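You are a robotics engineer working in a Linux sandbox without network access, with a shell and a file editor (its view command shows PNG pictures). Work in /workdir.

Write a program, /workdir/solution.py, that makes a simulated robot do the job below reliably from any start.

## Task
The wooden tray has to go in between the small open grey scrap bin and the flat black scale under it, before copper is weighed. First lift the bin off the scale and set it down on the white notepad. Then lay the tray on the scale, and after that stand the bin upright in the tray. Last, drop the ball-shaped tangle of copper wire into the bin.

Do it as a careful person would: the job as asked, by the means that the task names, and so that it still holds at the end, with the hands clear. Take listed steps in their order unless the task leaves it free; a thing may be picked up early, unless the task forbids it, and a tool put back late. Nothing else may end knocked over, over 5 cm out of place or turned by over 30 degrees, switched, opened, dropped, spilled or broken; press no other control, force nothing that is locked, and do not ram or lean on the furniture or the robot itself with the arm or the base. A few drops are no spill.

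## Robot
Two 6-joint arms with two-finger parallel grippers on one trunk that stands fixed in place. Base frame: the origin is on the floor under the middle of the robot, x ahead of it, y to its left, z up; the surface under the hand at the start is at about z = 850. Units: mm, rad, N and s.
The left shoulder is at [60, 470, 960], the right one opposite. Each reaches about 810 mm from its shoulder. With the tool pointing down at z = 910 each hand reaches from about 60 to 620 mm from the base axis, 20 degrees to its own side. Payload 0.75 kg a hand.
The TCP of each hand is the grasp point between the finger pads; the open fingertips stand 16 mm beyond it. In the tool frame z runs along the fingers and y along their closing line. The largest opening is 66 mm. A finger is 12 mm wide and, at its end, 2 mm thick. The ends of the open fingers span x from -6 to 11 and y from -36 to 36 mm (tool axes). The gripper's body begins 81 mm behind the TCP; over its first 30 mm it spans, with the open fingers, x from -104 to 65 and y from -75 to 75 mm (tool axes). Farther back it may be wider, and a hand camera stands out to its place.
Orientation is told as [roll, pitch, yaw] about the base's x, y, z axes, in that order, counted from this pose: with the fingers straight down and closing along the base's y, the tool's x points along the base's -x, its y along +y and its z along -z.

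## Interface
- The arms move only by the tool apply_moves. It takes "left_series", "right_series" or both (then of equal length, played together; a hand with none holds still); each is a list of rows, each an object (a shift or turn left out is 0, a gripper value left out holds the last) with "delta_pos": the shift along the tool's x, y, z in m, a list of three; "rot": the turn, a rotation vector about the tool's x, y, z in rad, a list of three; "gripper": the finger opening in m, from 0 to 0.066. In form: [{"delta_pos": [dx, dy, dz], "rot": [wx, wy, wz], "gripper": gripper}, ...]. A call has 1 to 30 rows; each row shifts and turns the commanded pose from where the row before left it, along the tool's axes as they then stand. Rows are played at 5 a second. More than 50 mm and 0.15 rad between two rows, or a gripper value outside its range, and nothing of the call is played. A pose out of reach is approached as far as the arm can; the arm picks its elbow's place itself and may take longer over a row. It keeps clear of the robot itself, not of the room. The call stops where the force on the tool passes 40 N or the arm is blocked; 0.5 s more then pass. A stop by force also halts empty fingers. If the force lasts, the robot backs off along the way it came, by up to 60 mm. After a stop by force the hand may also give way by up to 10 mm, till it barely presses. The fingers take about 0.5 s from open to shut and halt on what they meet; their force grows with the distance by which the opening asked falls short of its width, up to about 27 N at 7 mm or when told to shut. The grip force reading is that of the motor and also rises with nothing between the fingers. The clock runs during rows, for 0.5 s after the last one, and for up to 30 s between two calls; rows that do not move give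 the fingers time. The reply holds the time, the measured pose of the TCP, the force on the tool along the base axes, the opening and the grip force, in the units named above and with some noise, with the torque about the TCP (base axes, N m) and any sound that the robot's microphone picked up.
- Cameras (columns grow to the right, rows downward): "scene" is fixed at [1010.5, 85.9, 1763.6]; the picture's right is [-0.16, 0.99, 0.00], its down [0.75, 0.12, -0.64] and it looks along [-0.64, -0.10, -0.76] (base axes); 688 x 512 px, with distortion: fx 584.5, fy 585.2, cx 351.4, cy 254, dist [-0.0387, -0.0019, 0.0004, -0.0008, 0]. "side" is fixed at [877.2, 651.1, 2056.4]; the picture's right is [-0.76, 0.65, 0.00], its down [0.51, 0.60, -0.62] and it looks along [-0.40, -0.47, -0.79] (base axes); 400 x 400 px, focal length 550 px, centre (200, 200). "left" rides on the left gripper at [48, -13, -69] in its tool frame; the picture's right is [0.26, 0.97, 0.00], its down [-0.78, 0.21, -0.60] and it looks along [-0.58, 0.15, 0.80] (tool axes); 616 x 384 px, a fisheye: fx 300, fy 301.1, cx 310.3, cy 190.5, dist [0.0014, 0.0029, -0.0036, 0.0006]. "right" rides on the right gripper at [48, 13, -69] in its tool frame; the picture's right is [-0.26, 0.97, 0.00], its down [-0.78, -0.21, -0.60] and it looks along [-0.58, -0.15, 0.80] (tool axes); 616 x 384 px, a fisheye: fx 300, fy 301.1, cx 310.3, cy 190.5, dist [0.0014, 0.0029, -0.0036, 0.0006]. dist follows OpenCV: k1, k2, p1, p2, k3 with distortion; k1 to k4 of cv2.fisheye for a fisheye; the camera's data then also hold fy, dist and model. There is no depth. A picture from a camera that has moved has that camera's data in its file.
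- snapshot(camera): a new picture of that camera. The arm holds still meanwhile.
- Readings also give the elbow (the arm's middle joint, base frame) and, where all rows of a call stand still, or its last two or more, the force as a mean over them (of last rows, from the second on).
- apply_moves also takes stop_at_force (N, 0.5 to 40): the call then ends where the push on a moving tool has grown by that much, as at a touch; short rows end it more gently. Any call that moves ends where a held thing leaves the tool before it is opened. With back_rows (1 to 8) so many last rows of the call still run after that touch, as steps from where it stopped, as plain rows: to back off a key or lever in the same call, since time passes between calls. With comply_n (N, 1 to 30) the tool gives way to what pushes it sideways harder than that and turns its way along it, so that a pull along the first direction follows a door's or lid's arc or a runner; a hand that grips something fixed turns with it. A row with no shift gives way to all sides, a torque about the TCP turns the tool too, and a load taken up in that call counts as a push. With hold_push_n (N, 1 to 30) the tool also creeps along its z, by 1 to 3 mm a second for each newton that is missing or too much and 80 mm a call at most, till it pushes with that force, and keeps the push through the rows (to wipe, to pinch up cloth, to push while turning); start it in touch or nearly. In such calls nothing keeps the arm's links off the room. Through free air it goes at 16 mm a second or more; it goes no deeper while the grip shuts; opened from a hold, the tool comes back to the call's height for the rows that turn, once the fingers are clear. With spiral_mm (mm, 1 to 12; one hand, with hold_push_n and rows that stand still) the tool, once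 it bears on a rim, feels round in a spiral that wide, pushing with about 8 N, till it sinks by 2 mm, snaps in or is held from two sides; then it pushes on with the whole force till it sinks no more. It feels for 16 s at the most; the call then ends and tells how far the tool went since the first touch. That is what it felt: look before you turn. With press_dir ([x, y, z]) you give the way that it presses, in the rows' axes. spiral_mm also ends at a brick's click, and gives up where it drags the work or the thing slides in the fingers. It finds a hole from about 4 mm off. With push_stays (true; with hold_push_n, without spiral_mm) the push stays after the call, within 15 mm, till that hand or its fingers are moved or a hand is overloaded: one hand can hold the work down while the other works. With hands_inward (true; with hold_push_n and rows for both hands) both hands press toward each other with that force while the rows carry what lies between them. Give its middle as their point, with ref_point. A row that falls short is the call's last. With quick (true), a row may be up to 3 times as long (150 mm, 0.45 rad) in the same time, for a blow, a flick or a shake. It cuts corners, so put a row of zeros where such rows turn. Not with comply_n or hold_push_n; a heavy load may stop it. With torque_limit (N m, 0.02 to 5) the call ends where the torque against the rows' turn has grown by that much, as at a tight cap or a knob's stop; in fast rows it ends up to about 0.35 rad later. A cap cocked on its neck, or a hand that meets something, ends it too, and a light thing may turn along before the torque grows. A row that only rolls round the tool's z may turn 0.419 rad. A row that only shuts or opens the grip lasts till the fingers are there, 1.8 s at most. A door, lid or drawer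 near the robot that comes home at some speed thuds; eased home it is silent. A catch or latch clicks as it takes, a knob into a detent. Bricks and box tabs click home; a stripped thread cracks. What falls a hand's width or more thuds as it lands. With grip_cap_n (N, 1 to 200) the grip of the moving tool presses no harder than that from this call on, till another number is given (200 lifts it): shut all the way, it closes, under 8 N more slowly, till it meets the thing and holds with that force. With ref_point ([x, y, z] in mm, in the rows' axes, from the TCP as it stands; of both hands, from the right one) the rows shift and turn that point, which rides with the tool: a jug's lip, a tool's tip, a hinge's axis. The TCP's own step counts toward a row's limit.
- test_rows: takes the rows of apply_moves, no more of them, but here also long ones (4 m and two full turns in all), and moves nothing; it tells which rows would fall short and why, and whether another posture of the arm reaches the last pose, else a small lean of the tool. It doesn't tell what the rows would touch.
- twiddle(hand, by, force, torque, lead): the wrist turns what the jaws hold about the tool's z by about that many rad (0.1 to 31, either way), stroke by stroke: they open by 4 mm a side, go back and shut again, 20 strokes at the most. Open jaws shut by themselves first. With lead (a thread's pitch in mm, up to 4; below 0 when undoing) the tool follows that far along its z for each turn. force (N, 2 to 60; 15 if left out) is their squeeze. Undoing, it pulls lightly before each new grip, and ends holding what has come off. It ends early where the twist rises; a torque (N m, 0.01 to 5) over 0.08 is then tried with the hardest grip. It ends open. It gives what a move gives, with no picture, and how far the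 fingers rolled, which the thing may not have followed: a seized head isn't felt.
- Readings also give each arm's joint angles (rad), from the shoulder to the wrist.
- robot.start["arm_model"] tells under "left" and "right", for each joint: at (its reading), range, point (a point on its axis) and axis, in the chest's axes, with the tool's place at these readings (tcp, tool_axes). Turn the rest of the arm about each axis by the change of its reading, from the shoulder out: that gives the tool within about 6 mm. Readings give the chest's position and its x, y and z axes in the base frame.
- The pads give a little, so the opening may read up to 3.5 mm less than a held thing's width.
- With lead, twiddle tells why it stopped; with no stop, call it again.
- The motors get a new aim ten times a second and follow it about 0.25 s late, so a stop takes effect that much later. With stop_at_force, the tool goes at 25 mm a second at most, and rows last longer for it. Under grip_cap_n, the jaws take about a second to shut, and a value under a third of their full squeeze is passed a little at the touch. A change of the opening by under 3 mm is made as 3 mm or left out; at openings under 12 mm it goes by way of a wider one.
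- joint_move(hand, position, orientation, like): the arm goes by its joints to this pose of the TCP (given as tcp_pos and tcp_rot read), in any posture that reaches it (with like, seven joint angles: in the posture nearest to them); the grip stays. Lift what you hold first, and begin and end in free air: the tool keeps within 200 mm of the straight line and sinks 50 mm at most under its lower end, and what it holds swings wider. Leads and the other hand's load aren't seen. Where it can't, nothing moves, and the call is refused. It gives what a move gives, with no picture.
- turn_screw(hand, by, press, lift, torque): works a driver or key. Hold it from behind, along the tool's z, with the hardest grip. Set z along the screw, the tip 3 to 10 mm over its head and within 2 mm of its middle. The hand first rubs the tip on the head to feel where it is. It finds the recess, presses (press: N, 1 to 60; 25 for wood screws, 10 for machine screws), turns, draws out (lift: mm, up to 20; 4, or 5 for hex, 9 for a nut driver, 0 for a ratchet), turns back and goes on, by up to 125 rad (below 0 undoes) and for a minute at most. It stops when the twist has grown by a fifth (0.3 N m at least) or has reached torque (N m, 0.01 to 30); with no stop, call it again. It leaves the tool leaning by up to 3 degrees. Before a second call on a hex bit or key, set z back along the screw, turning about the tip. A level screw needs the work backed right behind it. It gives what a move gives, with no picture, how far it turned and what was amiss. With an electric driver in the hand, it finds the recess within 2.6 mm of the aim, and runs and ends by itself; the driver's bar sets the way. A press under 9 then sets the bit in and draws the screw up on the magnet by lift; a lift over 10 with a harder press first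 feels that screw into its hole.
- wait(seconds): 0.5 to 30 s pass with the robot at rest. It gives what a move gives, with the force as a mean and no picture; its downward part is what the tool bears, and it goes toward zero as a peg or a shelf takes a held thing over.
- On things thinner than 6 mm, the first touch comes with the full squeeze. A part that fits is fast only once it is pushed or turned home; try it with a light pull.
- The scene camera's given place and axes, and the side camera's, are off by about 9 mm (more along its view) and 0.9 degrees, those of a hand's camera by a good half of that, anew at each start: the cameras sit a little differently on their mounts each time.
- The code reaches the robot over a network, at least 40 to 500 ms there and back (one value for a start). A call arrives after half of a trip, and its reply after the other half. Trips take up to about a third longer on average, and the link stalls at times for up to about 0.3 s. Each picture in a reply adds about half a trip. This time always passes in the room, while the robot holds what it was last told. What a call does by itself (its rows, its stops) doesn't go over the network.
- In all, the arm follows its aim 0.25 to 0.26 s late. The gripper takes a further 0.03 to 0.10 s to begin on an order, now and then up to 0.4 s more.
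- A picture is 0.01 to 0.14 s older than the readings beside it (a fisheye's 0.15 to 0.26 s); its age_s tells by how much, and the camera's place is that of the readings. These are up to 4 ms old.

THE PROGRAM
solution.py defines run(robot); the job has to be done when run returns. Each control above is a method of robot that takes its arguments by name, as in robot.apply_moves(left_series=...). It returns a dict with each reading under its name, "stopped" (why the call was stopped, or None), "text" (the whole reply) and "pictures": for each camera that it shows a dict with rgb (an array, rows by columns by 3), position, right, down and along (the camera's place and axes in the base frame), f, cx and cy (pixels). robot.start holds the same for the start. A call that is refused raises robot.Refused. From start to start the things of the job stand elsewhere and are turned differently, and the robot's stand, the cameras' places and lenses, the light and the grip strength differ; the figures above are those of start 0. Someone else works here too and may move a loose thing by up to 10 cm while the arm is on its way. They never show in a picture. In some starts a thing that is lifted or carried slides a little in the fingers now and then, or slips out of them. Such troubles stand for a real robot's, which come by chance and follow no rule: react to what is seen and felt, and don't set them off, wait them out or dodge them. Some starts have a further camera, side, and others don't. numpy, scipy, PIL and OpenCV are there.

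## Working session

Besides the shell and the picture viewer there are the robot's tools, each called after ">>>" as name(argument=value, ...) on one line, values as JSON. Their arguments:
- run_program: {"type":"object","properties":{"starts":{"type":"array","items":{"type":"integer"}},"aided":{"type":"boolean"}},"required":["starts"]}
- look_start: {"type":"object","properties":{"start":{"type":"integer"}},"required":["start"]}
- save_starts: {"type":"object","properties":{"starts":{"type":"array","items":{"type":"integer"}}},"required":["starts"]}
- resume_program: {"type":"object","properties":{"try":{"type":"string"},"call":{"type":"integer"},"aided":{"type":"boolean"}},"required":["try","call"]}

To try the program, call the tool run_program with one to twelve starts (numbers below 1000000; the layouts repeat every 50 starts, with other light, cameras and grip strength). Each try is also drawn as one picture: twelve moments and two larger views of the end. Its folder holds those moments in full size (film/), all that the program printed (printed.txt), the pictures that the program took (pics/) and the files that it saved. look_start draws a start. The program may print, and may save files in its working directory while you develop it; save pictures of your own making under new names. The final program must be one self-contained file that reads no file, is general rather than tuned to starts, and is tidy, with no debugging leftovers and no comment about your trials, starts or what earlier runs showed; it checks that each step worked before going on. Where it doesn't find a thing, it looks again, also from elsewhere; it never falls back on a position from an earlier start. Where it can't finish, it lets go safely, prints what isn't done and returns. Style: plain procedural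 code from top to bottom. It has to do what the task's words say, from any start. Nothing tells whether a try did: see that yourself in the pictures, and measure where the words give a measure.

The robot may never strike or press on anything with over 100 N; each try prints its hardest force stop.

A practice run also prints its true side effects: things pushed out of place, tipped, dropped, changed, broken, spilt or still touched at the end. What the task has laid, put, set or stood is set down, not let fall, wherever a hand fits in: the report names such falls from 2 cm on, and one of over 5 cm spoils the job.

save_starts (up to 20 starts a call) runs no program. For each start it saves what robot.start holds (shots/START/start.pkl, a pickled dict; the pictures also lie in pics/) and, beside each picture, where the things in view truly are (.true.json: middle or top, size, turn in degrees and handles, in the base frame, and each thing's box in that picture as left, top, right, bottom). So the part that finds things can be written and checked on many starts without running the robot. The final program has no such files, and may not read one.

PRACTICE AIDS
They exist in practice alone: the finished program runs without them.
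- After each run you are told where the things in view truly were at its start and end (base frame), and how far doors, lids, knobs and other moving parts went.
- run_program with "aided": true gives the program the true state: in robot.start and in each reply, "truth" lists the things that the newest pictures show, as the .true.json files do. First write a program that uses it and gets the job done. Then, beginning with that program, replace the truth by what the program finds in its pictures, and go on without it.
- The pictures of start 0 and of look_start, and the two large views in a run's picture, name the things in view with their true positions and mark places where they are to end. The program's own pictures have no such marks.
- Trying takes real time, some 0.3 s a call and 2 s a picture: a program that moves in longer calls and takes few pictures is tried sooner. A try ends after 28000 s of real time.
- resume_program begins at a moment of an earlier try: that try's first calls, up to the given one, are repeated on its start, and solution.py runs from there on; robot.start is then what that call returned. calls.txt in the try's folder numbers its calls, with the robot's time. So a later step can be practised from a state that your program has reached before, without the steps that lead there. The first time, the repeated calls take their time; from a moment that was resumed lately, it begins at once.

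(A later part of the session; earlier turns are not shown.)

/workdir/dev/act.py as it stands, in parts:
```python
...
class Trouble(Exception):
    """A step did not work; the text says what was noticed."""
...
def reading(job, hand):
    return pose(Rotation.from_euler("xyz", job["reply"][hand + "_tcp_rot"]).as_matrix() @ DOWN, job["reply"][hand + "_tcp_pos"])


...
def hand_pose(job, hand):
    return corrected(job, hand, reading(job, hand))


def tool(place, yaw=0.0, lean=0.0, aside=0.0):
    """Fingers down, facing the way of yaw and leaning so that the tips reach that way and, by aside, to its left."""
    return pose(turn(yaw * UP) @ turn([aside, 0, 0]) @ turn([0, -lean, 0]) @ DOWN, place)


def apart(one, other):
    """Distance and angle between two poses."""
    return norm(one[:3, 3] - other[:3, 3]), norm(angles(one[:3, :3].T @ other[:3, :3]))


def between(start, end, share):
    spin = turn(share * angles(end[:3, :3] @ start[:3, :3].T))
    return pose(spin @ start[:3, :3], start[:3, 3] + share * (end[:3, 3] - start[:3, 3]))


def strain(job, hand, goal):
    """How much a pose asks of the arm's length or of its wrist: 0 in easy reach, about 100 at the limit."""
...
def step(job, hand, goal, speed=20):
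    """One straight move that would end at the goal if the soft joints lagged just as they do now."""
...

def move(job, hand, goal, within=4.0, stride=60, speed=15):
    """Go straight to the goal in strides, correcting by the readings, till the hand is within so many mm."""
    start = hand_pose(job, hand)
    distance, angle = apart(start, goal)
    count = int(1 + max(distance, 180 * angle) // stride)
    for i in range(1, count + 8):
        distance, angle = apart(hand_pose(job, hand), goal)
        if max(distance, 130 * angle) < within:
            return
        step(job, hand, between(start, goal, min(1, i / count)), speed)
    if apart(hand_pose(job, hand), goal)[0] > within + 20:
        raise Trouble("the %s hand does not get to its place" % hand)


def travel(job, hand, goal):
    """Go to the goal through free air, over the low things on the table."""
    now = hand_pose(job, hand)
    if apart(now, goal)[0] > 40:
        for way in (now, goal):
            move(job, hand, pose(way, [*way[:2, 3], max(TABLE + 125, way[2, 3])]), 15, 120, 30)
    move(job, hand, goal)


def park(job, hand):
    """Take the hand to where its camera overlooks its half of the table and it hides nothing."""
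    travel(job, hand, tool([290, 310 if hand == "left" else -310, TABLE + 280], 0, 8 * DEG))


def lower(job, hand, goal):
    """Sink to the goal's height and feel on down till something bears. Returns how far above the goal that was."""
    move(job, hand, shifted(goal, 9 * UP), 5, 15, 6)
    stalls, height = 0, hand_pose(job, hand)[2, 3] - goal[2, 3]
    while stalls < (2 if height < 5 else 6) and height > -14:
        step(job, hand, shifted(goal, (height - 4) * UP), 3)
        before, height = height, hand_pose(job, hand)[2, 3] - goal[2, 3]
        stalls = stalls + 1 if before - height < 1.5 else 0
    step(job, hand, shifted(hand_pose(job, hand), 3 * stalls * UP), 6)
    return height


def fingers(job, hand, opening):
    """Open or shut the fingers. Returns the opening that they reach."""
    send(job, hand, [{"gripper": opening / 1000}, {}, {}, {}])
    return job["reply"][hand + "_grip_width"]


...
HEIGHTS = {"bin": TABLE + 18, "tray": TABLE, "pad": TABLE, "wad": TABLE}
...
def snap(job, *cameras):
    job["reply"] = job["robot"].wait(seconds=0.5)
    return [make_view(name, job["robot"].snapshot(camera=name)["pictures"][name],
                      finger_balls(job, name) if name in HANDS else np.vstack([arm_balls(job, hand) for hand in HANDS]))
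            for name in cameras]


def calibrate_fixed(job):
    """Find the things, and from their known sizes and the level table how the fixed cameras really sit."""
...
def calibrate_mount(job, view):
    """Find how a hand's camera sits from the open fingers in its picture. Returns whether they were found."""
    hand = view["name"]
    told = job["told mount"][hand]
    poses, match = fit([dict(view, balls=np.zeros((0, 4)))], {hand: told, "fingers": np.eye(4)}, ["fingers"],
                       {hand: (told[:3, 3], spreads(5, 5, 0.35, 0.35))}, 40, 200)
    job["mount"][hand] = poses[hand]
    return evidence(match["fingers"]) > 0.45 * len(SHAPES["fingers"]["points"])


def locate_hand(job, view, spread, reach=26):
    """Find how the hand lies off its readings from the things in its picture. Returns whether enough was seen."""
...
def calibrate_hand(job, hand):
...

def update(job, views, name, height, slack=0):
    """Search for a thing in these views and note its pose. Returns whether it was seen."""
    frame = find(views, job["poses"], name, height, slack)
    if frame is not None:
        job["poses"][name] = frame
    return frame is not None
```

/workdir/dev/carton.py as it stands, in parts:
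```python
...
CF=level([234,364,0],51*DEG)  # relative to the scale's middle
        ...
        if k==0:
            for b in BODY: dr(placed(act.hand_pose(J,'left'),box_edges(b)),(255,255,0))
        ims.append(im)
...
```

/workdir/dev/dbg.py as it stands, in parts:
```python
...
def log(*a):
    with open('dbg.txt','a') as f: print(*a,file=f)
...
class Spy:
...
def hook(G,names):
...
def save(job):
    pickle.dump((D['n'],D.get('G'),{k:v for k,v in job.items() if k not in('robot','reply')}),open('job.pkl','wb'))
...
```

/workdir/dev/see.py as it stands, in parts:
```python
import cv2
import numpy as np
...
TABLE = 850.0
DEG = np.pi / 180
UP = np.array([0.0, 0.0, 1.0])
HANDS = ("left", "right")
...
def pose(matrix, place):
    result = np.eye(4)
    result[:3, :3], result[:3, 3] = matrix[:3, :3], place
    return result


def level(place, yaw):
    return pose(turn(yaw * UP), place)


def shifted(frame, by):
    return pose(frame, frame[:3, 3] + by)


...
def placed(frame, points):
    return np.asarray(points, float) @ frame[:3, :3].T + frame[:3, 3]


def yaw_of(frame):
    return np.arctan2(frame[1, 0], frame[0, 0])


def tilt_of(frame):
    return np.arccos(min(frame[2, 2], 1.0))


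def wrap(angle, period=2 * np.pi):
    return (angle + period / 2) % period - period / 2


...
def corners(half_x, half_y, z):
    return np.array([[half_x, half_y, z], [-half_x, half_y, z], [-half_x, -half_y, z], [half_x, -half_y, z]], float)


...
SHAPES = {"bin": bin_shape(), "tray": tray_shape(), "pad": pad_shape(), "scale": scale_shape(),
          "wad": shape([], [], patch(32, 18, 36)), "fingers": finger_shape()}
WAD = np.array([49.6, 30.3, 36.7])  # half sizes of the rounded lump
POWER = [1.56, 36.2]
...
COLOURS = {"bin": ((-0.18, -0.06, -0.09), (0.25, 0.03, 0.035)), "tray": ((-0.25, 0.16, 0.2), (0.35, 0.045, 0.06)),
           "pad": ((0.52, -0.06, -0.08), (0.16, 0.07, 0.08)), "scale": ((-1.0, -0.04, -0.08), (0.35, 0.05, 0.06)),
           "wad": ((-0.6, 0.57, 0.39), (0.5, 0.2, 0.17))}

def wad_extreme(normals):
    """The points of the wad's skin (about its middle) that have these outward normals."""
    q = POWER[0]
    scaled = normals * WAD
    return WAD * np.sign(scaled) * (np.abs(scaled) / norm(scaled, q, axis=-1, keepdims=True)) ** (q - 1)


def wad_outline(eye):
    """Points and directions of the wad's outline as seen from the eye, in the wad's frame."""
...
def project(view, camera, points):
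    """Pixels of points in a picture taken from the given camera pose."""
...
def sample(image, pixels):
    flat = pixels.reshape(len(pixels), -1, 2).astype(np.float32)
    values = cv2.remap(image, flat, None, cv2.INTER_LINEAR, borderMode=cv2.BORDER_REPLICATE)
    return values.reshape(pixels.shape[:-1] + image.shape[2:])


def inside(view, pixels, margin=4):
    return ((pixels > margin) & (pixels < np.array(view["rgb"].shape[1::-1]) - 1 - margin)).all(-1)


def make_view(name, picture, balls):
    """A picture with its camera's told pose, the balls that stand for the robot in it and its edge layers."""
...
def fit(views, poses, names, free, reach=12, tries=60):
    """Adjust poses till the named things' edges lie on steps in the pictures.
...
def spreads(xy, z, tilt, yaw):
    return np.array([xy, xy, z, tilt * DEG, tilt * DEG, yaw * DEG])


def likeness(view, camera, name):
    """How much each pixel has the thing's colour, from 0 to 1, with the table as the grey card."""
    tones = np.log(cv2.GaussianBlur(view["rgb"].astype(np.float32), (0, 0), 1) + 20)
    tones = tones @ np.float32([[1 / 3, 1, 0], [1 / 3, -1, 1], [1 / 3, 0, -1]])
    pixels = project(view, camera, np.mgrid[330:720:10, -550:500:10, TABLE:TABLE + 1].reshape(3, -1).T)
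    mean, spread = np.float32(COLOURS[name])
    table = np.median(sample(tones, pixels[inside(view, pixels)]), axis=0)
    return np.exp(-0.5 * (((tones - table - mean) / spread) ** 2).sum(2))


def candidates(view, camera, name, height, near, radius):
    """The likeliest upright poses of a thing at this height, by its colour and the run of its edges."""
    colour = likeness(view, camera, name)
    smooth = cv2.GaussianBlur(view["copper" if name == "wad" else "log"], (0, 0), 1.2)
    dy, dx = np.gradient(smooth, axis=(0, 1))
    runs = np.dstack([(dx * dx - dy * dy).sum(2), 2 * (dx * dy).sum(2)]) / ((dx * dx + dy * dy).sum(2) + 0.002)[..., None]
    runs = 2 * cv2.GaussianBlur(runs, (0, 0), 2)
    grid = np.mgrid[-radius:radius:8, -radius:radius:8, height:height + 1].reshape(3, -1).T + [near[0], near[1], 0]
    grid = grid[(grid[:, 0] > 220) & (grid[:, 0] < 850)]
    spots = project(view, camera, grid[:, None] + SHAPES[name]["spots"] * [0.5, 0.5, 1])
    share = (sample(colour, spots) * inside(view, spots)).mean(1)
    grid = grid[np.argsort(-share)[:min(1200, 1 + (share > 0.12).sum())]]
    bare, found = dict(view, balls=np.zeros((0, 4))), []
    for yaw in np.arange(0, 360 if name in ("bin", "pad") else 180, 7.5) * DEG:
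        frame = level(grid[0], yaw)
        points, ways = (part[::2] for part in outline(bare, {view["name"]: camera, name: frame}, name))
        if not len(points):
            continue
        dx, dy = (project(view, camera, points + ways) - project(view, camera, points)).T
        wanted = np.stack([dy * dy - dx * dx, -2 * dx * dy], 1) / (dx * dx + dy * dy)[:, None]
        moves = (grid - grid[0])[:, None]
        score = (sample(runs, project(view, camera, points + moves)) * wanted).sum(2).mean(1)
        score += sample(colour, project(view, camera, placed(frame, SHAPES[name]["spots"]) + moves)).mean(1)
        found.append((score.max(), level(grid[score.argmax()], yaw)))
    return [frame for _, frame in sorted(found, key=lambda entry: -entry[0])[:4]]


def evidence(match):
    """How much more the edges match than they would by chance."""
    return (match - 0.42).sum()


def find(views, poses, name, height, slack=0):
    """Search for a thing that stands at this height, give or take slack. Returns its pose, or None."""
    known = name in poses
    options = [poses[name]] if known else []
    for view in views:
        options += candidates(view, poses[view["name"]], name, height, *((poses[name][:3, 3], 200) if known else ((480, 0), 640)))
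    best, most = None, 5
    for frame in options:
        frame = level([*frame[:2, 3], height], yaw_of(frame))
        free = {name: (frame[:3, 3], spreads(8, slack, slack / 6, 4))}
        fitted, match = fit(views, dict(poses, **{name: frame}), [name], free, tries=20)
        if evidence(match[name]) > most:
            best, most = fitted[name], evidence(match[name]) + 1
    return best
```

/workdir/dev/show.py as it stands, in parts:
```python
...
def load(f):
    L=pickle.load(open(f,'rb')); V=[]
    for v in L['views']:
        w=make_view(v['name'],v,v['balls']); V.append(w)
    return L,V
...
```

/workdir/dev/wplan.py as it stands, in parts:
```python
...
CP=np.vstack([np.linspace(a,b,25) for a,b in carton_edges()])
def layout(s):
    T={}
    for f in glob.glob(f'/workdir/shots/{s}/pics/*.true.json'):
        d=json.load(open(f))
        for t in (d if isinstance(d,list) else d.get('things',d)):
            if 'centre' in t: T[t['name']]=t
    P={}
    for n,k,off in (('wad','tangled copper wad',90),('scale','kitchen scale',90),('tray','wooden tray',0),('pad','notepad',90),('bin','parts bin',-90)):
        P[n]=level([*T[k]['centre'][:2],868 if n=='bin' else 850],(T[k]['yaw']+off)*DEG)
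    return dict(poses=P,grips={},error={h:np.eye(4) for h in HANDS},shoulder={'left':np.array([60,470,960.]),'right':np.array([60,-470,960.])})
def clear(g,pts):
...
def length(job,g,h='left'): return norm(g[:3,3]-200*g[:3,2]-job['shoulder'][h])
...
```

```bash
cd /workdir; python3 - <<'E'
p='dev/see.py'; s=open(p).read()
a=s.index('def likeness('); b=s.index('def candidates(')
s=s[:a]+'''def tones(view, camera):
    """Brightness, red over green and green over blue of each pixel, with the table as the grey card."""
    values = np.log(cv2.GaussianBlur(view["rgb"].astype(np.float32), (0, 0), 1) + 20)
    values = values @ np.float32([[1 / 3, 1, 0], [1 / 3, -1, 1], [1 / 3, 0, -1]])
    pixels = project(view, camera, np.mgrid[330:720:10, -550:500:10, TABLE:TABLE + 1].reshape(3, -1).T)
    return values - np.median(sample(values, pixels[inside(view, pixels)]), axis=0)


def likeness(view, camera, name):
    """How much each pixel has the thing's colour, from 0 to 1."""
    mean, spread = np.float32(COLOURS[name])
    return np.exp(-0.5 * (((tones(view, camera) - mean) / spread) ** 2).sum(2))


def clutter_map(view, poses):
    """How many pixels each pixel lies from anything coloured that is no thing of the job."""
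    camera = poses[view["name"]]
    coloured = np.uint8(norm(tones(view, camera)[..., 1:], axis=2) > 0.13)
    for name in {"tray", "pad", "wad"} & set(poses):
        rim = cv2.convexHull(np.int32(project(view, camera, placed(poses[name], box(name, 6)))))
        cv2.fillConvexPoly(coloured, rim, 0)
    coloured = cv2.morphologyEx(coloured, cv2.MORPH_OPEN, np.ones((5, 5)))
    return cv2.distanceTransform(1 - coloured, cv2.DIST_L2, 3) - cv2.distanceTransform(coloured, cv2.DIST_L2, 3)


'''+s[b:]
s=s.replace('''WAD = np.array''','''SIZES = {"bin": (119, 75, 125), "tray": (130, 100, 30), "pad": (106, 75, 8), "wad": (49, 31, 72)}  # half, half, height
WAD = np.array''')
s=s.replace('''def wad_extreme(''','''def box(name, margin=0):
    half_x, half_y, height = np.add(SIZES[name], margin)
    return np.vstack([corners(half_x, half_y, 0), corners(half_x, half_y, height)])


def wad_extreme(''')
a=s.index('def find(')
s=s[:a]+'''def find(views, poses, name, height, slack=0):
    """Search for a thing that stands at this height, give or take slack. Returns its pose, or None."""
    known = name in poses
    options = [pose(poses[name], [*poses[name][:2, 3], height])] if known else []
    for view in views:
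        options += candidates(view, poses[view["name"]], name, height, *((poses[name][:3, 3], 200) if known else ((480, 0), 640)))
    best, most = None, 5
    for frame in options:
        free = {name: (frame[:3, 3], spreads(8, slack, slack / 3, 4))}
        fitted, match = fit(views, dict(poses, **{name: frame}), [name], free, 12 + slack // 2, 20 + 10 * slack)
        if evidence(match[name]) > most:
            best, most = fitted[name], evidence(match[name]) + 1
    return best
'''
open(p,'w').write(s)

p='dev/act.py'; s=open(p).read()
a=s.index('def move('); b=s.index('def travel(')
s=s[:a]+'''def move(job, hand, goal, within=5.0, stride=60, speed=15):
    """Go straight to the goal in strides, then make up for the lag till the hand is within so many mm."""
    start = hand_pose(job, hand)
    distance, angle = apart(start, goal)
    count = int(1 + max(distance, 180 * angle) // stride)
    for i in range(1, count):
        step(job, hand, between(start, goal, i / count), speed)
    spare = 40 + distance / count
    for _ in range(8):
        distance, angle = apart(hand_pose(job, hand), goal)
        if max(distance, 130 * angle) < within or spare < 0:
            break
        step(job, hand, goal, speed)
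        spare -= distance
    if apart(hand_pose(job, hand), goal)[0] > within + 25:
        raise Trouble("the %s hand does not get to its place" % hand)


'''+s[b:]
s=s.replace('''            move(job, hand, pose(way, [*way[:2, 3], max(TABLE + 125, way[2, 3])]), 15, 120, 30)
    move(job, hand, goal)''','''            move(job, hand, pose(way, [*way[:2, 3], max(height, way[2, 3])]), 15, 120, 30)
    move(job, hand, goal, 8)''')
s=s.replace('''def travel(job, hand, goal):
    """Go to the goal through free air, over the low things on the table."""''','''def travel(job, hand, goal, height=TABLE + 125):
    """Go to the goal through free air, at this height or higher."""''')
a=s.index('def lower('); b=s.index('def fingers(')
s=s[:a]+'''def lower(job, hand, goal, least=-14):
    """Sink along the line through the goal till something bears, or to least mm from it. Returns the height above it."""
    way = UP - goal[:3, 1] * goal[2, 1]
    height, lag = (hand_pose(job, hand) - goal)[:3, 3] @ way, 0
    while height > least + 2 and lag < (7 if job["reply"][hand + "_force"][2] > 12 else 30):
        drop = np.clip(height - 6, 4, 12)
        step(job, hand, shifted(goal, (height - drop) * way), 4)
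        before, height = height, (hand_pose(job, hand) - goal)[:3, 3] @ way
        lag = lag + drop - (before - height) if before - height < drop / 2 else 0
    if lag:
        step(job, hand, shifted(hand_pose(job, hand), min(lag, 8) * way), 8)
    return height


'''+s[b:]
a=s.index('def update(')
s=s[:a]+'''def update(job, views, name, slack=0):
    """Search for a thing in these views and note its pose. Returns whether it was seen."""
    poses = job["poses"]
    before = poses.get(name)
    frame = find(views, poses, name, HEIGHTS[name] if before is None else before[2, 3], slack)
    if frame is not None:
        poses[name] = frame if before is None else nearer_end(frame, before)
    return frame is not None
'''
s=s.replace('''def between(''','''def nearer_end(frame, other):
    """The frame, or the frame turned end for end, whichever points more as the other does."""
    return frame if frame[:3, 0] @ other[:3, 0] > 0 else frame @ level([0, 0, 0], np.pi)


def between(''')
open(p,'w').write(s)
E
cat > dev/job.py <<'E'
from act import *


# ---------------------------------------------------------------- planning

HAND_FOR = {"bin": "right", "tray": "left", "wad": "left"}
HELD_OPENINGS = {"bin": (0.8, 9), "tray": (6, 19), "wad": (45, 67)}
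# Outer points of the left hand with its fingers open: the rail, the fingers, the camera and the wrist.
BODY = np.array([[x, side * y, z] for side in (1, -1) for x, y, z in
                 ((24, 75, -81), (-24, 75, -81), (24, 75, -111), (24, 35, -81), (20, 62, -45), (-20, 62, -45),
                  (15, 48, -15), (35, 30, -150), (35, 30, -200))] + [[64, 12, -57], [64, -13, -57], [64, -38, -57]])


def camera_height(lean):
    """How far the hand camera's housing stays above the TCP of a leaning hand."""
    return 57 * np.cos(lean) - 64 * np.sin(lean)


def gap(name, frame, other, other_frame):
    """The free distance in the plan between two things; below 0 where they overlap."""
    points = wad_outline(1e4 * UP)[0] if other == "wad" else SHAPES[other]["points"]
    beyond = np.abs(placed(inv(frame) @ other_frame, points)[:, :2]) - SIZES[name][:2]
    return (norm(np.maximum(beyond, 0), axis=1) + np.minimum(beyond.max(1), 0)).min()


def room(job, points):
    """By about how many mm the scene camera shows each point to be clear of the other things on the table."""
    view, distances = job["clutter"]
    camera = job["poses"]["scene"]
    return sample(distances, project(view, camera, points)) * norm(points - camera[:3, 3], axis=1) / view["f"]


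def rim_grip(job, name, goals):
    """The easiest grip on a long wall that reaches the thing and one of its goals, in the thing's frame, and that goal."""
    hand, frame, options = HAND_FOR[name], job["poses"][name], []
    for lean in np.arange(0, 34 if name == "bin" else 22, 3) * DEG:
        across, up = (72, 125 - min(15, camera_height(lean) - 4)) if name == "bin" else (95, 25)
        for goal, side, yaw, along in product(goals, (1, -1), (0, np.pi), (0, 25, 50) if name == "bin" else (0,)):
            grip = tool([-along * np.cos(yaw), side * across, up], yaw, lean)
            worst = max(strain(job, hand, shifted(way @ grip, 30 * UP)) for way in (frame, goal))
            worst += 0.2 * strain(job, hand, between(frame, goal, 0.5) @ grip)
            options.append((worst + 25 * lean + 0.3 * along + 8 * apart(frame, goal)[1]
                            + 0.02 * norm((frame @ grip)[:2, 3]), grip, goal))
    return min(options, key=lambda option: option[0])[1:]


def wad_grip(job):
    """A grip across the wad, from above, that is in reach and keeps the hand clear. The fingers turn a skew wad into line."""
    poses, options = job["poses"], []
    for end, skew, lean, aside in product((0, 180), range(-42, 43, 6), range(0, 46, 5), (-10, 0, 10)):
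        grip = poses["wad"] @ tool([0, 0, 42], (end + skew) * DEG, lean * DEG, aside * DEG)
        points = placed(grip, BODY)
        clear = room(job, points[points[:, 2] < TABLE + 130]).min()
        for name in ("bin", "tray"):
            beyond = np.abs(placed(inv(poses[name]), points)) - SIZES[name]
            clear = min(clear, beyond.max(1).min())
        options.append((strain(job, "left", shifted(grip, 15 * UP)) + 2 * max(0, 16 - clear) + 0.012 * skew ** 2
                        + 0.2 * lean + 0.5 * abs(aside), grip))
    return min(options, key=lambda option: option[0])[1]


def drop_pose(job):
    """Where the left hand gets the wad lowest into the bin."""
    frame, options = job["poses"]["bin"], []
    for along, lean in product((-45, -20, 0, 20, 45), np.arange(0, 56, 5) * DEG):
        place = placed(frame, [along, 0, 125 - min(25, camera_height(lean) - 8)])
        way = place - job["shoulder"]["left"]
        goal = tool(place, np.arctan2(way[1], way[0]), lean)
        options.append((strain(job, "left", pose(goal, [*place[:2], frame[2, 3] + 185])) + place[2] + 0.1 * abs(along), goal))
    return min(options, key=lambda option: option[0])[1]


def tray_goal(job):
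    """Across the scale, clear of its keys on the near side, and as central as the wad and the bin allow."""
    poses, options = job["poses"], []
    for along, aside in product((31, 28), range(-36, 37, 4)):
        goal = poses["scale"] @ level([along, aside, 18], np.pi / 2)
        clear = min([9] + [gap("tray", goal, name, poses[name]) for name in (("wad", "bin") if bin_on_pad(job) else ("wad",))])
        options.append((0.2 * abs(aside) - 0.1 * along - clear, goal))
    return min(options, key=lambda option: option[0])[1]


def pad_goal(job):
    """On the notepad, as central and as square to it as leaves room for the tray on the scale."""
    pad, tray, options = job["poses"]["pad"], tray_goal(job), []
    away = (pad - tray)[:3, 3] * [1, 1, 0] / norm((pad - tray)[:2, 3])
    for spin, shift in product(np.arange(-30, 91, 5) * DEG, range(0, 41, 5)):
        goal = level(pad[:3, 3] + shift * away + 8 * UP, yaw_of(job["poses"]["scale"]) + spin)
        skew = abs(wrap(yaw_of(goal) - yaw_of(pad), np.pi))
        options.append((0.5 * shift + 10 * skew + 5 * abs(spin) - min(25, gap("tray", tray, "bin", goal)), goal))
    return min(options, key=lambda option: option[0])[1]


def tray_path(job, goal):
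    """Two way points that take the tray low over the table and round what stands there."""
    poses, options = job["poses"], []
    start = pose(poses["tray"], [*poses["tray"][:2, 3], goal[2, 3]])
    rim = SHAPES["tray"]["points"][SHAPES["tray"]["points"][:, 2] == 30]
    for back, first, second in product((0, 25, 50, 75), (0, 0.35, 0.6), (0.6, 0.8, 1)):
        one, two = between(start, goal, first), between(start, goal, second)
        way = [start, pose(start, [start[0, 3] - back, one[1, 3], goal[2, 3]]),
               pose(goal, [start[0, 3] - back if second < 1 else goal[0, 3], two[1, 3], goal[2, 3]]), goal]
        steps = [between(a, b, share) for a, b in zip(way, way[1:]) for share in (0.25, 0.5, 0.75, 1)]
        crowding = 0
        for frame in steps:
            points = placed(frame, rim)
            clear = [25, *room(job, points)[points[:, 0] > poses["scale"][0, 3]]]
            crowding += 25 - min(clear + [gap("tray", frame, name, poses[name]) for name in ("wad", "bin")])
        worst = max(strain(job, "left", frame @ job["grips"]["tray"]) for frame in steps)
        options.append((worst + 0.5 * crowding + 0.2 * back + first + abs(second - 0.8), way[1:3]))
    return min(options, key=lambda option: option[0])[1]


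# ---------------------------------------------------------------- checks

def lies_at(frame, goal, spans):
    """Whether a thing lies level and within these distances of a goal, along the goal's axes."""
    return tilt_of(frame) < 3.5 * DEG and (np.abs(placed(inv(goal), frame[:3, 3])) < spans).all()


def bin_on_pad(job):
    return lies_at(job["poses"]["bin"], shifted(job["poses"]["pad"], 8 * UP), (50, 50, 8))


def tray_on_scale(job):
    tray, middle = job["poses"]["tray"], job["poses"]["scale"] @ level([36, 0, 18], 0)
    return lies_at(tray, middle, (15, 46, 8)) and abs(tray[:3, 0] @ middle[:3, 0]) < 0.1


def bin_in_tray(job):
    return lies_at(job["poses"]["bin"], job["poses"]["tray"] @ level([0, 0, 8], 0), (14, 26, 9))


def wad_in_bin(job, views):
    """Whether copper shows through the bin's mouth."""
    for view in views:
        camera, mouth = job["poses"][view["name"]], placed(job["poses"]["bin"], np.mgrid[-108:109:4, -64:65:4, 125:126].reshape(3, -1).T)
        if (sample(likeness(view, camera, "wad"), project(view, camera, mouth)) > 0.2).sum() > 25:
            return True
    return False


def holds(job, name):
    least, most = HELD_OPENINGS[name]
    return least < job["reply"][HAND_FOR[name] + "_grip_width"] < most


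def check_grip(job, name):
    if not holds(job, name):
        raise Trouble("the %s is not in the fingers" % name)


def see_held(job, name):
    """Measure how the bin or the tray lies in the hand. Returns the fixed cameras' views."""
    *views, close = snap(job, *job["fixed"], HAND_FOR[name])
    check_grip(job, name)
    now = hand_pose(job, HAND_FOR[name])
    poses = dict(job["poses"], **{name: now @ inv(job["grips"][name])})
    poses, match = fit(views, poses, [name], {name: (now[:3, 3], spreads(5, 8, 6, 3))}, 24, 200)
    if evidence(match[name]) < 0.15 * len(match[name]) + 3:
        raise Trouble("the %s is not seen in the hand" % name)
    job["poses"][name], job["grips"][name] = poses[name], inv(poses[name]) @ now
    return views


# ---------------------------------------------------------------- handling

def approach(job, name, plan, height):
    """Bring the open fingers over a thing, following it if it has been moved. Returns the hand's pose for the grip."""
    hand, poses = HAND_FOR[name], job["poses"]
    for _ in range(4):
        before, grip = poses[name], plan()
        travel(job, hand, shifted(grip, 55 * UP), height)
        *views, close = snap(job, *job["fixed"], hand)
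        if not update(job, views, name, 0 if name == "wad" else 2):
            raise Trouble("the %s is no longer seen where it was" % name)
        distance, angle = apart(before, poses[name])
        if locate_hand(job, close, spreads(4, 3, 1.2, 1.2)) and distance < 15 and angle < 8 * DEG:
            return poses[name] @ inv(before) @ grip
    raise Trouble("the hand does not find its place over the %s" % name)


def shut_on(job, name):
    job["grips"][name] = inv(job["poses"][name]) @ hand_pose(job, HAND_FOR[name])
    fingers(job, HAND_FOR[name], 0)
    check_grip(job, name)


def take_by_rim(job, name, goals):
    """Grip a long wall from above, unless the thing is held already. Returns the goal that suits the grip."""
    hand, poses = HAND_FOR[name], job["poses"]
    if name not in job["grips"]:
        fingers(job, hand, 44)
        grip = approach(job, name, lambda: poses[name] @ rim_grip(job, name, goals)[0], TABLE + 125)
        if lower(job, hand, grip, -14 if name == "tray" else 0) > 12:
            raise Trouble("the fingers do not get down over the %s's wall" % name)
        shut_on(job, name)
    return min(goals, key=lambda goal: strain(job, hand, shifted(goal, 30 * UP) @ job["grips"][name]) + 8 * apart(poses[name], goal)[1])


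def carry(job, name, goal, within=6.0):
    hand = HAND_FOR[name]
    try:
        move(job, hand, goal @ job["grips"][name], within, 40, 10)
    finally:
        job["poses"][name] = hand_pose(job, hand) @ inv(job["grips"][name])
    check_grip(job, name)


def hover(job, name, goal, within):
    """Carry the thing to a pose and correct by sight till it is there. Returns the last views."""
    for _ in range(5):
        carry(job, name, goal, 0.6 * within)
        views = see_held(job, name)
        miss = (job["poses"][name] - goal)[:3, 3] * [1, 1, 0.5]
        if max(norm(miss), 110 * apart(job["poses"][name], goal)[1]) < within:
            break
    return views


def lift(job, name, height):
    frame = job["poses"][name]
    hover(job, name, level([*frame[:2, 3], height], yaw_of(frame)), 7)


def set_down(job, name, goal, above, within):
    """Line the thing up over its goal, lower it till it bears, see that it sits right and let go."""
    hand = HAND_FOR[name]
    hover(job, name, shifted(goal, above * UP), within)
    lower(job, hand, goal @ job["grips"][name])
    see_held(job, name)
    if not lies_at(job["poses"][name], goal, (within + 4, within + 4, 9)):
        raise Trouble("the %s does not come to rest at its goal" % name)
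    job["poses"][name] = level([*job["poses"][name][:2, 3], goal[2, 3]], yaw_of(job["poses"][name]))
    del job["grips"][name]
    fingers(job, hand, 34)


def withdraw(job):
    """Note what has slipped out, and take the empty hands up and away."""
    for name in [name for name in job["grips"] if not holds(job, name)]:
        frame = job["poses"][name]
        job["poses"][name] = level([*frame[:2, 3], TABLE if name == "wad" else frame[2, 3] - 25], yaw_of(frame))
        job["loose"].add(name)
        del job["grips"][name]
    for hand in HANDS:
        now = hand_pose(job, hand)
        if hand not in [HAND_FOR[name] for name in job["grips"]]:
            if now[2, 3] < TABLE + 200:
                fingers(job, hand, max(34, job["reply"][hand + "_grip_width"]))
                move(job, hand, shifted(now, 35 * UP - 45 * now[:3, 2]), 15, 30)
            park(job, hand)


def look_over(job):
    """See where the free things are now. Look again through the hands' cameras, and from elsewhere, for one that is not found."""
    poses = job["poses"]
    views = snap(job, *job["fixed"])
    job["wad in bin"] = "wad" not in job["grips"] and wad_in_bin(job, views)
    for name in ("bin", "tray", "wad"):
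        if name in job["grips"] or (name == "wad" and job["wad in bin"]):
            continue
        slack = 0 if name == "wad" else 15 if name in job["loose"] else 2
        if not update(job, views, name, slack) and not look_again(job, views, name, slack):
            raise Trouble("the %s is not found" % name)
        job["loose"].discard(name)
    job["clutter"] = views[0], clutter_map(views[0], poses)


def look_again(job, views, name, slack):
    """Search for a thing through the cameras of the empty hands, from several places."""
    for place in ((290, 310), (330, 170), (380, 400)):
        for hand in set(HANDS) - {HAND_FOR[held] for held in job["grips"]}:
            travel(job, hand, tool([place[0], place[1] * (1 if hand == "left" else -1), TABLE + 280], 0, 15 * DEG))
            view, = snap(job, hand)
            locate_hand(job, view, spreads(4, 3, 1.2, 1.2))
            job["poses"][hand] = hand_pose(job, hand) @ job["mount"][hand]
            if update(job, [view], name, slack):
                return True
    return False


# ---------------------------------------------------------------- the steps

def bin_to_pad(job):
    """put the bin on the notepad"""
    poses = job["poses"]
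    height = max(TABLE + 42, poses["tray"][2, 3] + 44 if gap("tray", poses["tray"], "bin", poses["bin"]) < -20 else 0)
    take_by_rim(job, "bin", [pad_goal(job)])
    lift(job, "bin", height)
    halfway = between(poses["bin"], shifted(pad_goal(job), (height - TABLE - 8) * UP), 0.35)
    update(job, hover(job, "bin", halfway, 14), "pad")
    goal = pad_goal(job)
    set_down(job, "bin", goal, height - goal[2, 3], 7)


def tray_to_scale(job):
    """lay the tray on the scale"""
    poses = job["poses"]
    if "wad" in job["grips"]:
        put_down(job, "wad")
        return
    if "tray" not in job["grips"]:
        views = snap(job, *job["fixed"])
        if not update(job, views, "scale") and gap("tray", poses["tray"], "scale", poses["scale"]) > 0 and not look_again(job, views, "scale", 0):
            raise Trouble("the scale is not found")
    goal = tray_goal(job)
    goal = take_by_rim(job, "tray", [goal, goal @ level([0, 0, 0], np.pi)])
    lift(job, "tray", goal[2, 3] + 22)
    for way in tray_path(job, shifted(goal, 22 * UP)):
        views = hover(job, "tray", way, 12)
    set_down(job, "tray", goal, 22, 4)


def take_wad(job):
    """pick up the wad"""
    fingers(job, "left", 66)
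    grip = approach(job, "wad", lambda: wad_grip(job), TABLE + (200 if bin_in_tray(job) else 115))
    move(job, "left", shifted(grip, 52 * (UP - grip[:3, 1] * grip[2, 1])), 4)
    lower(job, "left", grip, 0)
    shut_on(job, "wad")
    carry(job, "wad", shifted(job["poses"]["wad"], 22 * UP), 8)
    if not bin_in_tray(job):
        now = hand_pose(job, "left")
        for way in (between(now, pose(now, [*job["free place"], now[2, 3]]), share) for share in (0.5, 1)):
            carry(job, "wad", way @ inv(job["grips"]["wad"]), 10)


def bin_to_tray(job):
    """stand the bin in the tray"""
    poses = job["poses"]
    goal = level(poses["tray"][:3, 3] + 8 * UP, yaw_of(poses["tray"]))
    goal = take_by_rim(job, "bin", [goal, goal @ level([0, 0, 0], np.pi)])
    lift(job, "bin", goal[2, 3] + 38)
    update(job, hover(job, "bin", between(poses["bin"], shifted(goal, 38 * UP), 0.4), 12), "tray")
    goal = nearer_end(level(poses["tray"][:3, 3] + 8 * UP, yaw_of(poses["tray"])), goal)
    set_down(job, "bin", goal, 38, 3)


def drop_wad(job):
    """drop the wad into the bin"""
    goal = drop_pose(job)
    travel(job, "left", pose(goal, [*goal[:2, 3], job["poses"]["bin"][2, 3] + 188]), job["poses"]["bin"][2, 3] + 188)
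    check_grip(job, "wad")
    lower(job, "left", goal, 0)
    job["poses"]["wad"] = shifted(job["poses"]["bin"], 5 * UP)
    for _ in range(4):
        fingers(job, "left", 66)
        if fingers(job, "left", 30) < 40:
            break


def put_down(job, name):
    """Lower a held thing straight down till it bears, and let go."""
    hand = HAND_FOR[name]
    frame = hand_pose(job, hand) @ inv(job["grips"][name])
    lower(job, hand, pose(frame, [*frame[:2, 3], TABLE]) @ job["grips"][name])
    job["poses"][name] = hand_pose(job, hand) @ inv(job["grips"].pop(name))
    fingers(job, hand, 66 if name == "wad" else 34)


def next_step(job):
    if not tray_on_scale(job):
        return tray_to_scale if bin_on_pad(job) else bin_to_pad
    if "wad" not in job["grips"] and not job["wad in bin"]:
        return take_wad
    if not bin_in_tray(job):
        return bin_to_tray
    return drop_wad if "wad" in job["grips"] else None


def begin(robot):
    start = robot.start
    job = {"robot": robot, "reply": start, "poses": {}, "grips": {}, "mount": {}, "loose": set(),
           "fixed": [name for name in ("scene", "side") if name in start["pictures"]],
           "error": {hand: np.eye(4) for hand in HANDS},
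           "shoulder": {hand: np.add(start["chest position"], start["arm_model"][hand]["point"][1]) for hand in HANDS}}
    job["told mount"] = {hand: inv(reading(job, hand)) @ make_view(hand, start["pictures"][hand], None)["told"] for hand in HANDS}
    return job


def calibrate(job):
    calibrate_fixed(job)
    for hand in HANDS:
        calibrate_hand(job, hand)
    poses = job["poses"]
    for name in HEIGHTS:
        if name not in poses and not look_again(job, [], name, 0):
            raise Trouble("the %s is not found" % name)
    poses["scale"] = nearer_end(poses["bin"] @ level([-20, 0, -18], 0), np.eye(4))
    job["free place"] = poses["tray"][:2, 3]


def work(job):
    task = None
    for _ in range(24):
        try:
            withdraw(job)
            if "scale" not in job["poses"]:
                calibrate(job)
            if not {"bin", "tray"} & set(job["grips"]):
                look_over(job)
                task = next_step(job)
            if task is None:
                print("The job is done.")
                return
            task(job)
        except Trouble as trouble:
            print("Trouble:", trouble)
    print("Not done")
E
sed -i 's/^import cv2$/from itertools import product\n\nimport cv2/' dev/see.py
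cat > dev/stub.py <<'E'
import sys; sys.path.insert(0,'/workdir/dev')
import dbg, act, job as J
NAMES='snap update locate_hand calibrate_fixed calibrate_mount calibrate_hand see_held lower fingers travel hover take_by_rim set_down bin_to_pad tray_to_scale take_wad bin_to_tray drop_wad put_down look_again wad_in_bin'.split()
dbg.hook(vars(act),NAMES)
for n in NAMES:
    if hasattr(act,n): setattr(J,n,getattr(act,n))
dbg.hook(vars(J),[n for n in NAMES if not hasattr(act,n)])
E
cat > solution.py <<'E'
import sys; sys.path.insert(0,'/workdir/dev')
from stub import *
from job import *
def run(robot):
    job=begin(dbg.Spy(robot))
    work(job)
    dbg.save(job)
E
cat > dev/t9.py <<'E'
from wplan import *
import time
for s in range(40):
    job=layout(s); P=job['poses']; t=time.time()
    st=pickle.load(open(f'/workdir/shots/{s}/start.pkl','rb')); v=make_view('scene',st['pictures']['scene'],np.zeros((0,4)))
    cams=pickle.load(open('cams.pkl','rb')) if s==0 else cams
    P['scene']=v['told']
    names=['bin','tray','pad','wad']
    Q,_=fit([v],P,names,{'scene':(v['told'][:3,3],spreads(15,10,1,1))},28,200); P['scene']=Q['scene']
    job['clutter']=v,clutter_map(v,P)
    CPw=placed(P['scale']@CF,CP)
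    pg=pad_goal(job); g1,_=rim_grip(job,'bin',[pg]); l1=length(job,shifted(P['bin']@g1,30*UP),'right'); P['bin']=pg
    tg=tray_goal(job); g2,tg=rim_grip(job,'tray',[tg,tg@level([0,0,0],np.pi)]); job['grips']['tray']=g2
    way=[shifted(P['tray'],40*UP)]+tray_path(job,shifted(tg,22*UP))+[shifted(tg,22*UP)]
    steps=[between(a,b,k) for a,b in zip(way,way[1:]) for k in np.linspace(0,1,9)]
    def cg(f):
        b=np.abs(placed(inv(f),CPw)[:,:2])-[130,100]; return (norm(np.maximum(b,0),axis=1)+np.minimum(b.max(1),0)).min()
    tr='tray l%.0f carton %.0f wad %.0f bin %.0f minx %.0f side %.0f'%(max(length(job,f@g2) for f in steps),min(map(cg,steps)),min(gap('tray',f,'wad',P['wad']) for f in steps),min(gap('tray',f,'bin',P['bin']) for f in steps),min(f[0,3] for f in steps)-P['scale'][0,3],tg[1,3]-P['scale'][1,3])
    P['tray']=tg
    g=wad_grip(job); hd=np.degrees(np.arctan2(-g[0,1],g[1,1])); 
    wd='wad l%.0f sk%.0f lean%.0f as%.0f c%.0f'%(length(job,g),wrap(hd-np.degrees(yaw_of(P['wad'])),180),np.degrees(np.arccos(-g[2,2])),np.degrees(np.arcsin(g[2,1])),clear(g,CPw))
    bg=shifted(tg,8*UP); g3,bg=rim_grip(job,'bin',[bg,bg@level([0,0,0],np.pi)])
    b2='bin2 l%.0f st%.0f/%.0f al%.0f lean%.0f rot%.0f'%(length(job,shifted(bg@g3,30*UP),'right'),strain(job,'right',shifted(pg@g3,55*UP)),strain(job,'right',shifted(bg@g3,30*UP)),g3[0,3],np.degrees(np.arccos(-g3[2,2])),np.degrees(wrap(yaw_of(bg)-yaw_of(pg))))
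    P['bin']=bg; d=drop_pose(job)
    print(s,'bin l%.0f al%.0f lean%.0f'%(l1,g1[0,3],np.degrees(np.arccos(-g1[2,2]))),'|',tr,'|',wd,'|',b2,'| drop l%.0f z%.0f'%(length(job,pose(d,[*d[:2,3],1064])),d[2,3]),'t%.0f'%(time.time()-t),'' if 'side' in st['pictures'] else 'NS')
E
cd dev; OMP_NUM_THREADS=1 python3 t9.py
```

```text
Traceback (most recent call last):
  File "/workdir/dev/t9.py", line 21, in <module>
    wd='wad l%.0f sk%.0f lean%.0f as%.0f c%.0f'%(length(job,g),wrap(hd-np.degrees(yaw_of(P['wad'])),180),np.degrees(np.arccos(-g[2,2])),np.degrees(np.arcsin(g[2,1])),clear(g,CPw))
                                                                                                                                                                      ~~~~~^^^^^^^
  File "/workdir/dev/wplan.py", line 19, in clear
    b=np.array(b,float); d=np.abs(q-b.mean(1))-(b[:,1]-b[:,0])/2
                                    ~~~~~~^^^
numpy.exceptions.AxisError: axis 1 is out of bounds for array of dimension 1
```

```bash
cd /workdir/dev; sed -i 's/^BODY=/BOXES=/; s/for b in BODY/for b in BOXES/' carton.py wplan.py; OMP_NUM_THREADS=1 python3 t9.py
```

```text
0 bin l533 al0 lean33 | tray l535 carton 51 wad 47 bin 65 minx -49 side 0 | wad l568 sk36 lean41 as10 c16 | bin2 l539 st0/5 al0 lean33 rot120 | drop l536 z1006 t1 
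1 bin l526 al0 lean21 | tray l574 carton 53 wad 27 bin 49 minx -48 side 0 | wad l578 sk36 lean36 as10 c7 | bin2 l529 st0/0 al0 lean24 rot120 | drop l536 z1021 t1 
2 bin l571 al0 lean33 | tray l524 carton 78 wad 8 bin 25 minx -73 side -4 | wad l542 sk0 lean31 as-10 c43 | bin2 l535 st0/2 al-50 lean33 rot90 | drop l540 z992 t1 
3 bin l533 al0 lean33 | tray l557 carton 36 wad 4 bin 29 minx -70 side -28 | wad l526 sk-36 lean35 as0 c30 | bin2 l528 st0/0 al0 lean30 rot120 | drop l537 z1014 t1 
4 bin l533 al0 lean33 | tray l535 carton 20 wad 49 bin 33 minx -57 side 0 | wad l566 sk42 lean36 as10 c3 | bin2 l539 st0/5 al0 lean33 rot0 | drop l536 z1006 t1 
5 bin l571 al0 lean33 | tray l524 carton 84 wad 7 bin 26 minx -74 side -24 | wad l536 sk24 lean27 as-10 c56 | bin2 l540 st0/5 al-25 lean33 rot5 | drop l537 z999 t1 
6 bin l533 al0 lean33 | tray l535 carton 24 wad 18 bin 68 minx -56 side 0 | wad l534 sk-24 lean45 as0 c16 | bin2 l539 st0/5 al0 lean33 rot10 | drop l536 z1006 t1 
7 bin l526 al0 lean21 | tray l594 carton 55 wad -0 bin 23 minx -122 side -24 | wad l523 sk-36 lean35 as0 c46 | bin2 l530 st0/0 al0 lean18 rot120 | drop l537 z1029 t1 
8 bin l571 al0 lean33 | tray l523 carton 41 wad 35 bin 26 minx -51 side 0 | wad l578 sk6 lean35 as0 c20 | bin2 l539 st0/5 al-50 lean33 rot90 | drop l540 z992 t1 
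9 bin l533 al0 lean33 | tray l535 carton 39 wad 28 bin 28 minx -83 side 0 | wad l576 sk24 lean46 as10 c54 | bin2 l539 st0/5 al0 lean33 rot120 | drop l536 z1006 t1 
10 bin l571 al0 lean33 | tray l527 carton 29 wad 7 bin 52 minx -57 side -28 | wad l529 sk12 lean31 as-10 c50 | bin2 l537 st0/4 al-25 lean33 rot120 | drop l539 z999 t1 
11 bin l526 al0 lean21 | tray l587 carton 50 wad 10 bin 32 minx -70 side -16 | wad l535 sk6 lean46 as-10 c41 | bin2 l527 st0/0 al0 lean21 rot100 | drop l531 z1029 t1 
12 bin l571 al0 lean33 | tray l524 carton 33 wad 10 bin 33 minx -55 side -24 | wad l526 sk-12 lean31 as-10 c34 | bin2 l540 st0/5 al-25 lean33 rot90 | drop l537 z999 t1 
13 bin l533 al0 lean33 | tray l535 carton 39 wad 26 bin 27 minx -40 side 0 | wad l540 sk42 lean45 as0 c17 | bin2 l539 st0/5 al0 lean33 rot110 | drop l536 z1006 t1 
14 bin l526 al0 lean21 | tray l574 carton 55 wad 9 bin 25 minx -73 side 0 | wad l559 sk-36 lean45 as0 c24 | bin2 l529 st0/0 al0 lean24 rot80 | drop l536 z1021 t1 
15 bin l571 al0 lean33 | tray l523 carton 36 wad 27 bin 59 minx -70 side 0 | wad l570 sk18 lean36 as10 c13 | bin2 l580 st27/25 al-0 lean30 rot-60 | drop l540 z992 t1 
16 bin l571 al-50 lean33 | tray l531 carton 61 wad 45 bin 51 minx -60 side 0 | wad l579 sk42 lean46 as10 c9 | bin2 l572 st0/21 al-50 lean33 rot95 | drop l538 z1006 t1 
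17 bin l533 al0 lean33 | tray l535 carton 46 wad 43 bin 56 minx -67 side 0 | wad l581 sk36 lean46 as10 c44 | bin2 l539 st0/5 al0 lean33 rot110 | drop l536 z1006 t1 
18 bin l571 al-50 lean33 | tray l546 carton 53 wad 9 bin 29 minx -69 side -24 | wad l545 sk-18 lean45 as0 c38 | bin2 l556 st0/13 al-50 lean33 rot70 | drop l533 z1014 t1 
19 bin l571 al-50 lean33 | tray l546 carton 93 wad 9 bin 85 minx -82 side -24 | wad l541 sk-18 lean46 as-10 c27 | bin2 l556 st0/13 al-50 lean33 rot110 | drop l533 z1014 t1 
20 bin l533 al0 lean33 | tray l535 carton 53 wad 38 bin 31 minx -60 side 0 | wad l541 sk42 lean46 as10 c10 | bin2 l539 st0/5 al0 lean33 rot75 | drop l536 z1006 t1 
21 bin l571 al0 lean33 | tray l523 carton 18 wad 12 bin 65 minx -45 side 0 | wad l539 sk0 lean31 as-10 c23 | bin2 l539 st0/5 al-50 lean33 rot80 | drop l540 z992 t1 
22 bin l533 al0 lean33 | tray l535 carton 18 wad 23 bin 83 minx -45 side 0 | wad l521 sk-12 lean45 as0 c12 | bin2 l539 st0/5 al0 lean33 rot120 | drop l536 z1006 t1 
23 bin l571 al0 lean33 | tray l525 carton 70 wad 9 bin 24 minx -67 side -16 | wad l528 sk-12 lean31 as-10 c28 | bin2 l543 st0/7 al-25 lean33 rot95 | drop l530 z999 t1 
24 bin l571 al0 lean33 | tray l527 carton 44 wad 11 bin 29 minx -74 side -28 | wad l529 sk6 lean31 as-10 c49 | bin2 l537 st0/4 al-25 lean33 rot90 | drop l539 z999 t1 
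25 bin l571 al0 lean33 | tray l523 carton 92 wad 49 bin 25 minx -88 side 0 | wad l577 sk30 lean27 as10 c18 | bin2 l573 st16/22 al-0 lean33 rot-60 | drop l540 z992 t1 
26 bin l571 al-50 lean33 | tray l531 carton 54 wad 31 bin 41 minx -48 side 0 | wad l571 sk42 lean46 as10 c9 | bin2 l572 st0/21 al-50 lean33 rot0 | drop l538 z1006 t1 
27 bin l571 al-50 lean33 | tray l531 carton 28 wad 10 bin 26 minx -65 side 0 | wad l540 sk0 lean45 as0 c20 | bin2 l572 st0/21 al-50 lean33 rot30 | drop l538 z1006 t1 
28 bin l533 al0 lean33 | tray l552 carton 47 wad 9 bin 70 minx -43 side -24 | wad l522 sk-18 lean46 as-10 c27 | bin2 l528 st0/0 al0 lean30 rot120 | drop l533 z1014 t1 
29 bin l571 al0 lean33 | tray l523 carton 75 wad 30 bin 59 minx -72 side 0 | wad l531 sk36 lean45 as0 c16 | bin2 l539 st0/5 al-50 lean33 rot120 | drop l540 z992 t1 
30 bin l533 al0 lean33 | tray l535 carton 91 wad 32 bin 31 minx -85 side 0 | wad l565 sk42 lean46 as10 c33 | bin2 l539 st0/5 al0 lean33 rot90 | drop l536 z1006 t1 
31 bin l533 al0 lean33 | tray l560 carton 35 wad 9 bin 25 minx -67 side -32 | wad l552 sk36 lean27 as10 c16 | bin2 l532 st0/1 al0 lean27 rot85 | drop l540 z1014 t1 
32 bin l571 al-50 lean33 | tray l531 carton 35 wad 33 bin 25 minx -76 side 0 | wad l591 sk42 lean46 as10 c0 | bin2 l572 st0/21 al-50 lean33 rot90 | drop l538 z1006 t1 
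33 bin l533 al0 lean33 | tray l537 carton 54 wad 9 bin 53 minx -50 side -4 | wad l520 sk0 lean45 as0 c27 | bin2 l535 st0/2 al0 lean33 rot0 | drop l536 z1006 t1 
34 bin l533 al0 lean33 | tray l535 carton 64 wad 37 bin 129 minx -62 side 0 | wad l560 sk42 lean46 as10 c26 | bin2 l539 st0/5 al0 lean33 rot100 | drop l536 z1006 t1 
35 bin l526 al0 lean21 | tray l573 carton 101 wad 7 bin 44 minx -96 side 0 | wad l552 sk-36 lean45 as0 c22 | bin2 l527 st0/0 al0 lean24 rot120 | drop l534 z1021 t1 
36 bin l533 al0 lean33 | tray l548 carton 18 wad 9 bin 60 minx -70 side -16 | wad l533 sk18 lean36 as-10 c44 | bin2 l529 st0/0 al0 lean33 rot120 | drop l546 z1006 t1 
37 bin l529 al0 lean33 | tray l620 carton 45 wad 9 bin 24 minx -41 side -24 | wad l571 sk42 lean46 as10 c8 | bin2 l528 st0/0 al0 lean33 rot90 | drop l565 z1029 t1 
38 bin l533 al0 lean33 | tray l535 carton 73 wad 38 bin 30 minx -65 side 0 | wad l549 sk36 lean41 as10 c18 | bin2 l539 st0/5 al0 lean33 rot75 | drop l536 z1006 t1 
39 bin l571 al0 lean33 | tray l523 carton 45 wad 39 bin 44 minx -80 side 0 | wad l569 sk42 lean27 as10 c15 | bin2 l539 st0/5 al-50 lean33 rot0 | drop l540 z992 t1 
```

```bash
cd /workdir; python3 - <<'E'
p='dev/job.py'; s=open(p).read()
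s=s.replace('np.arange(0, 34 if name == "bin" else 22, 3) * DEG','np.arange(0, 34, 3) * DEG')
s=s.replace('(0, 25, 50) if name == "bin" else (0,))','(0, 25, 50))')
s=s.replace('worst + 25 * lean + 0.3 * along +','worst + 25 * lean + (0.25 if name == "bin" else 0.8) * along +')
s=s.replace('clear = min(clear, beyond.max(1).min())','clear = min(clear, beyond.max(1).min() + 6)')
s=s.replace('0.012 * skew ** 2','0.014 * skew ** 2')
open(p,'w').write(s)
E
```

```text
(no output)
```

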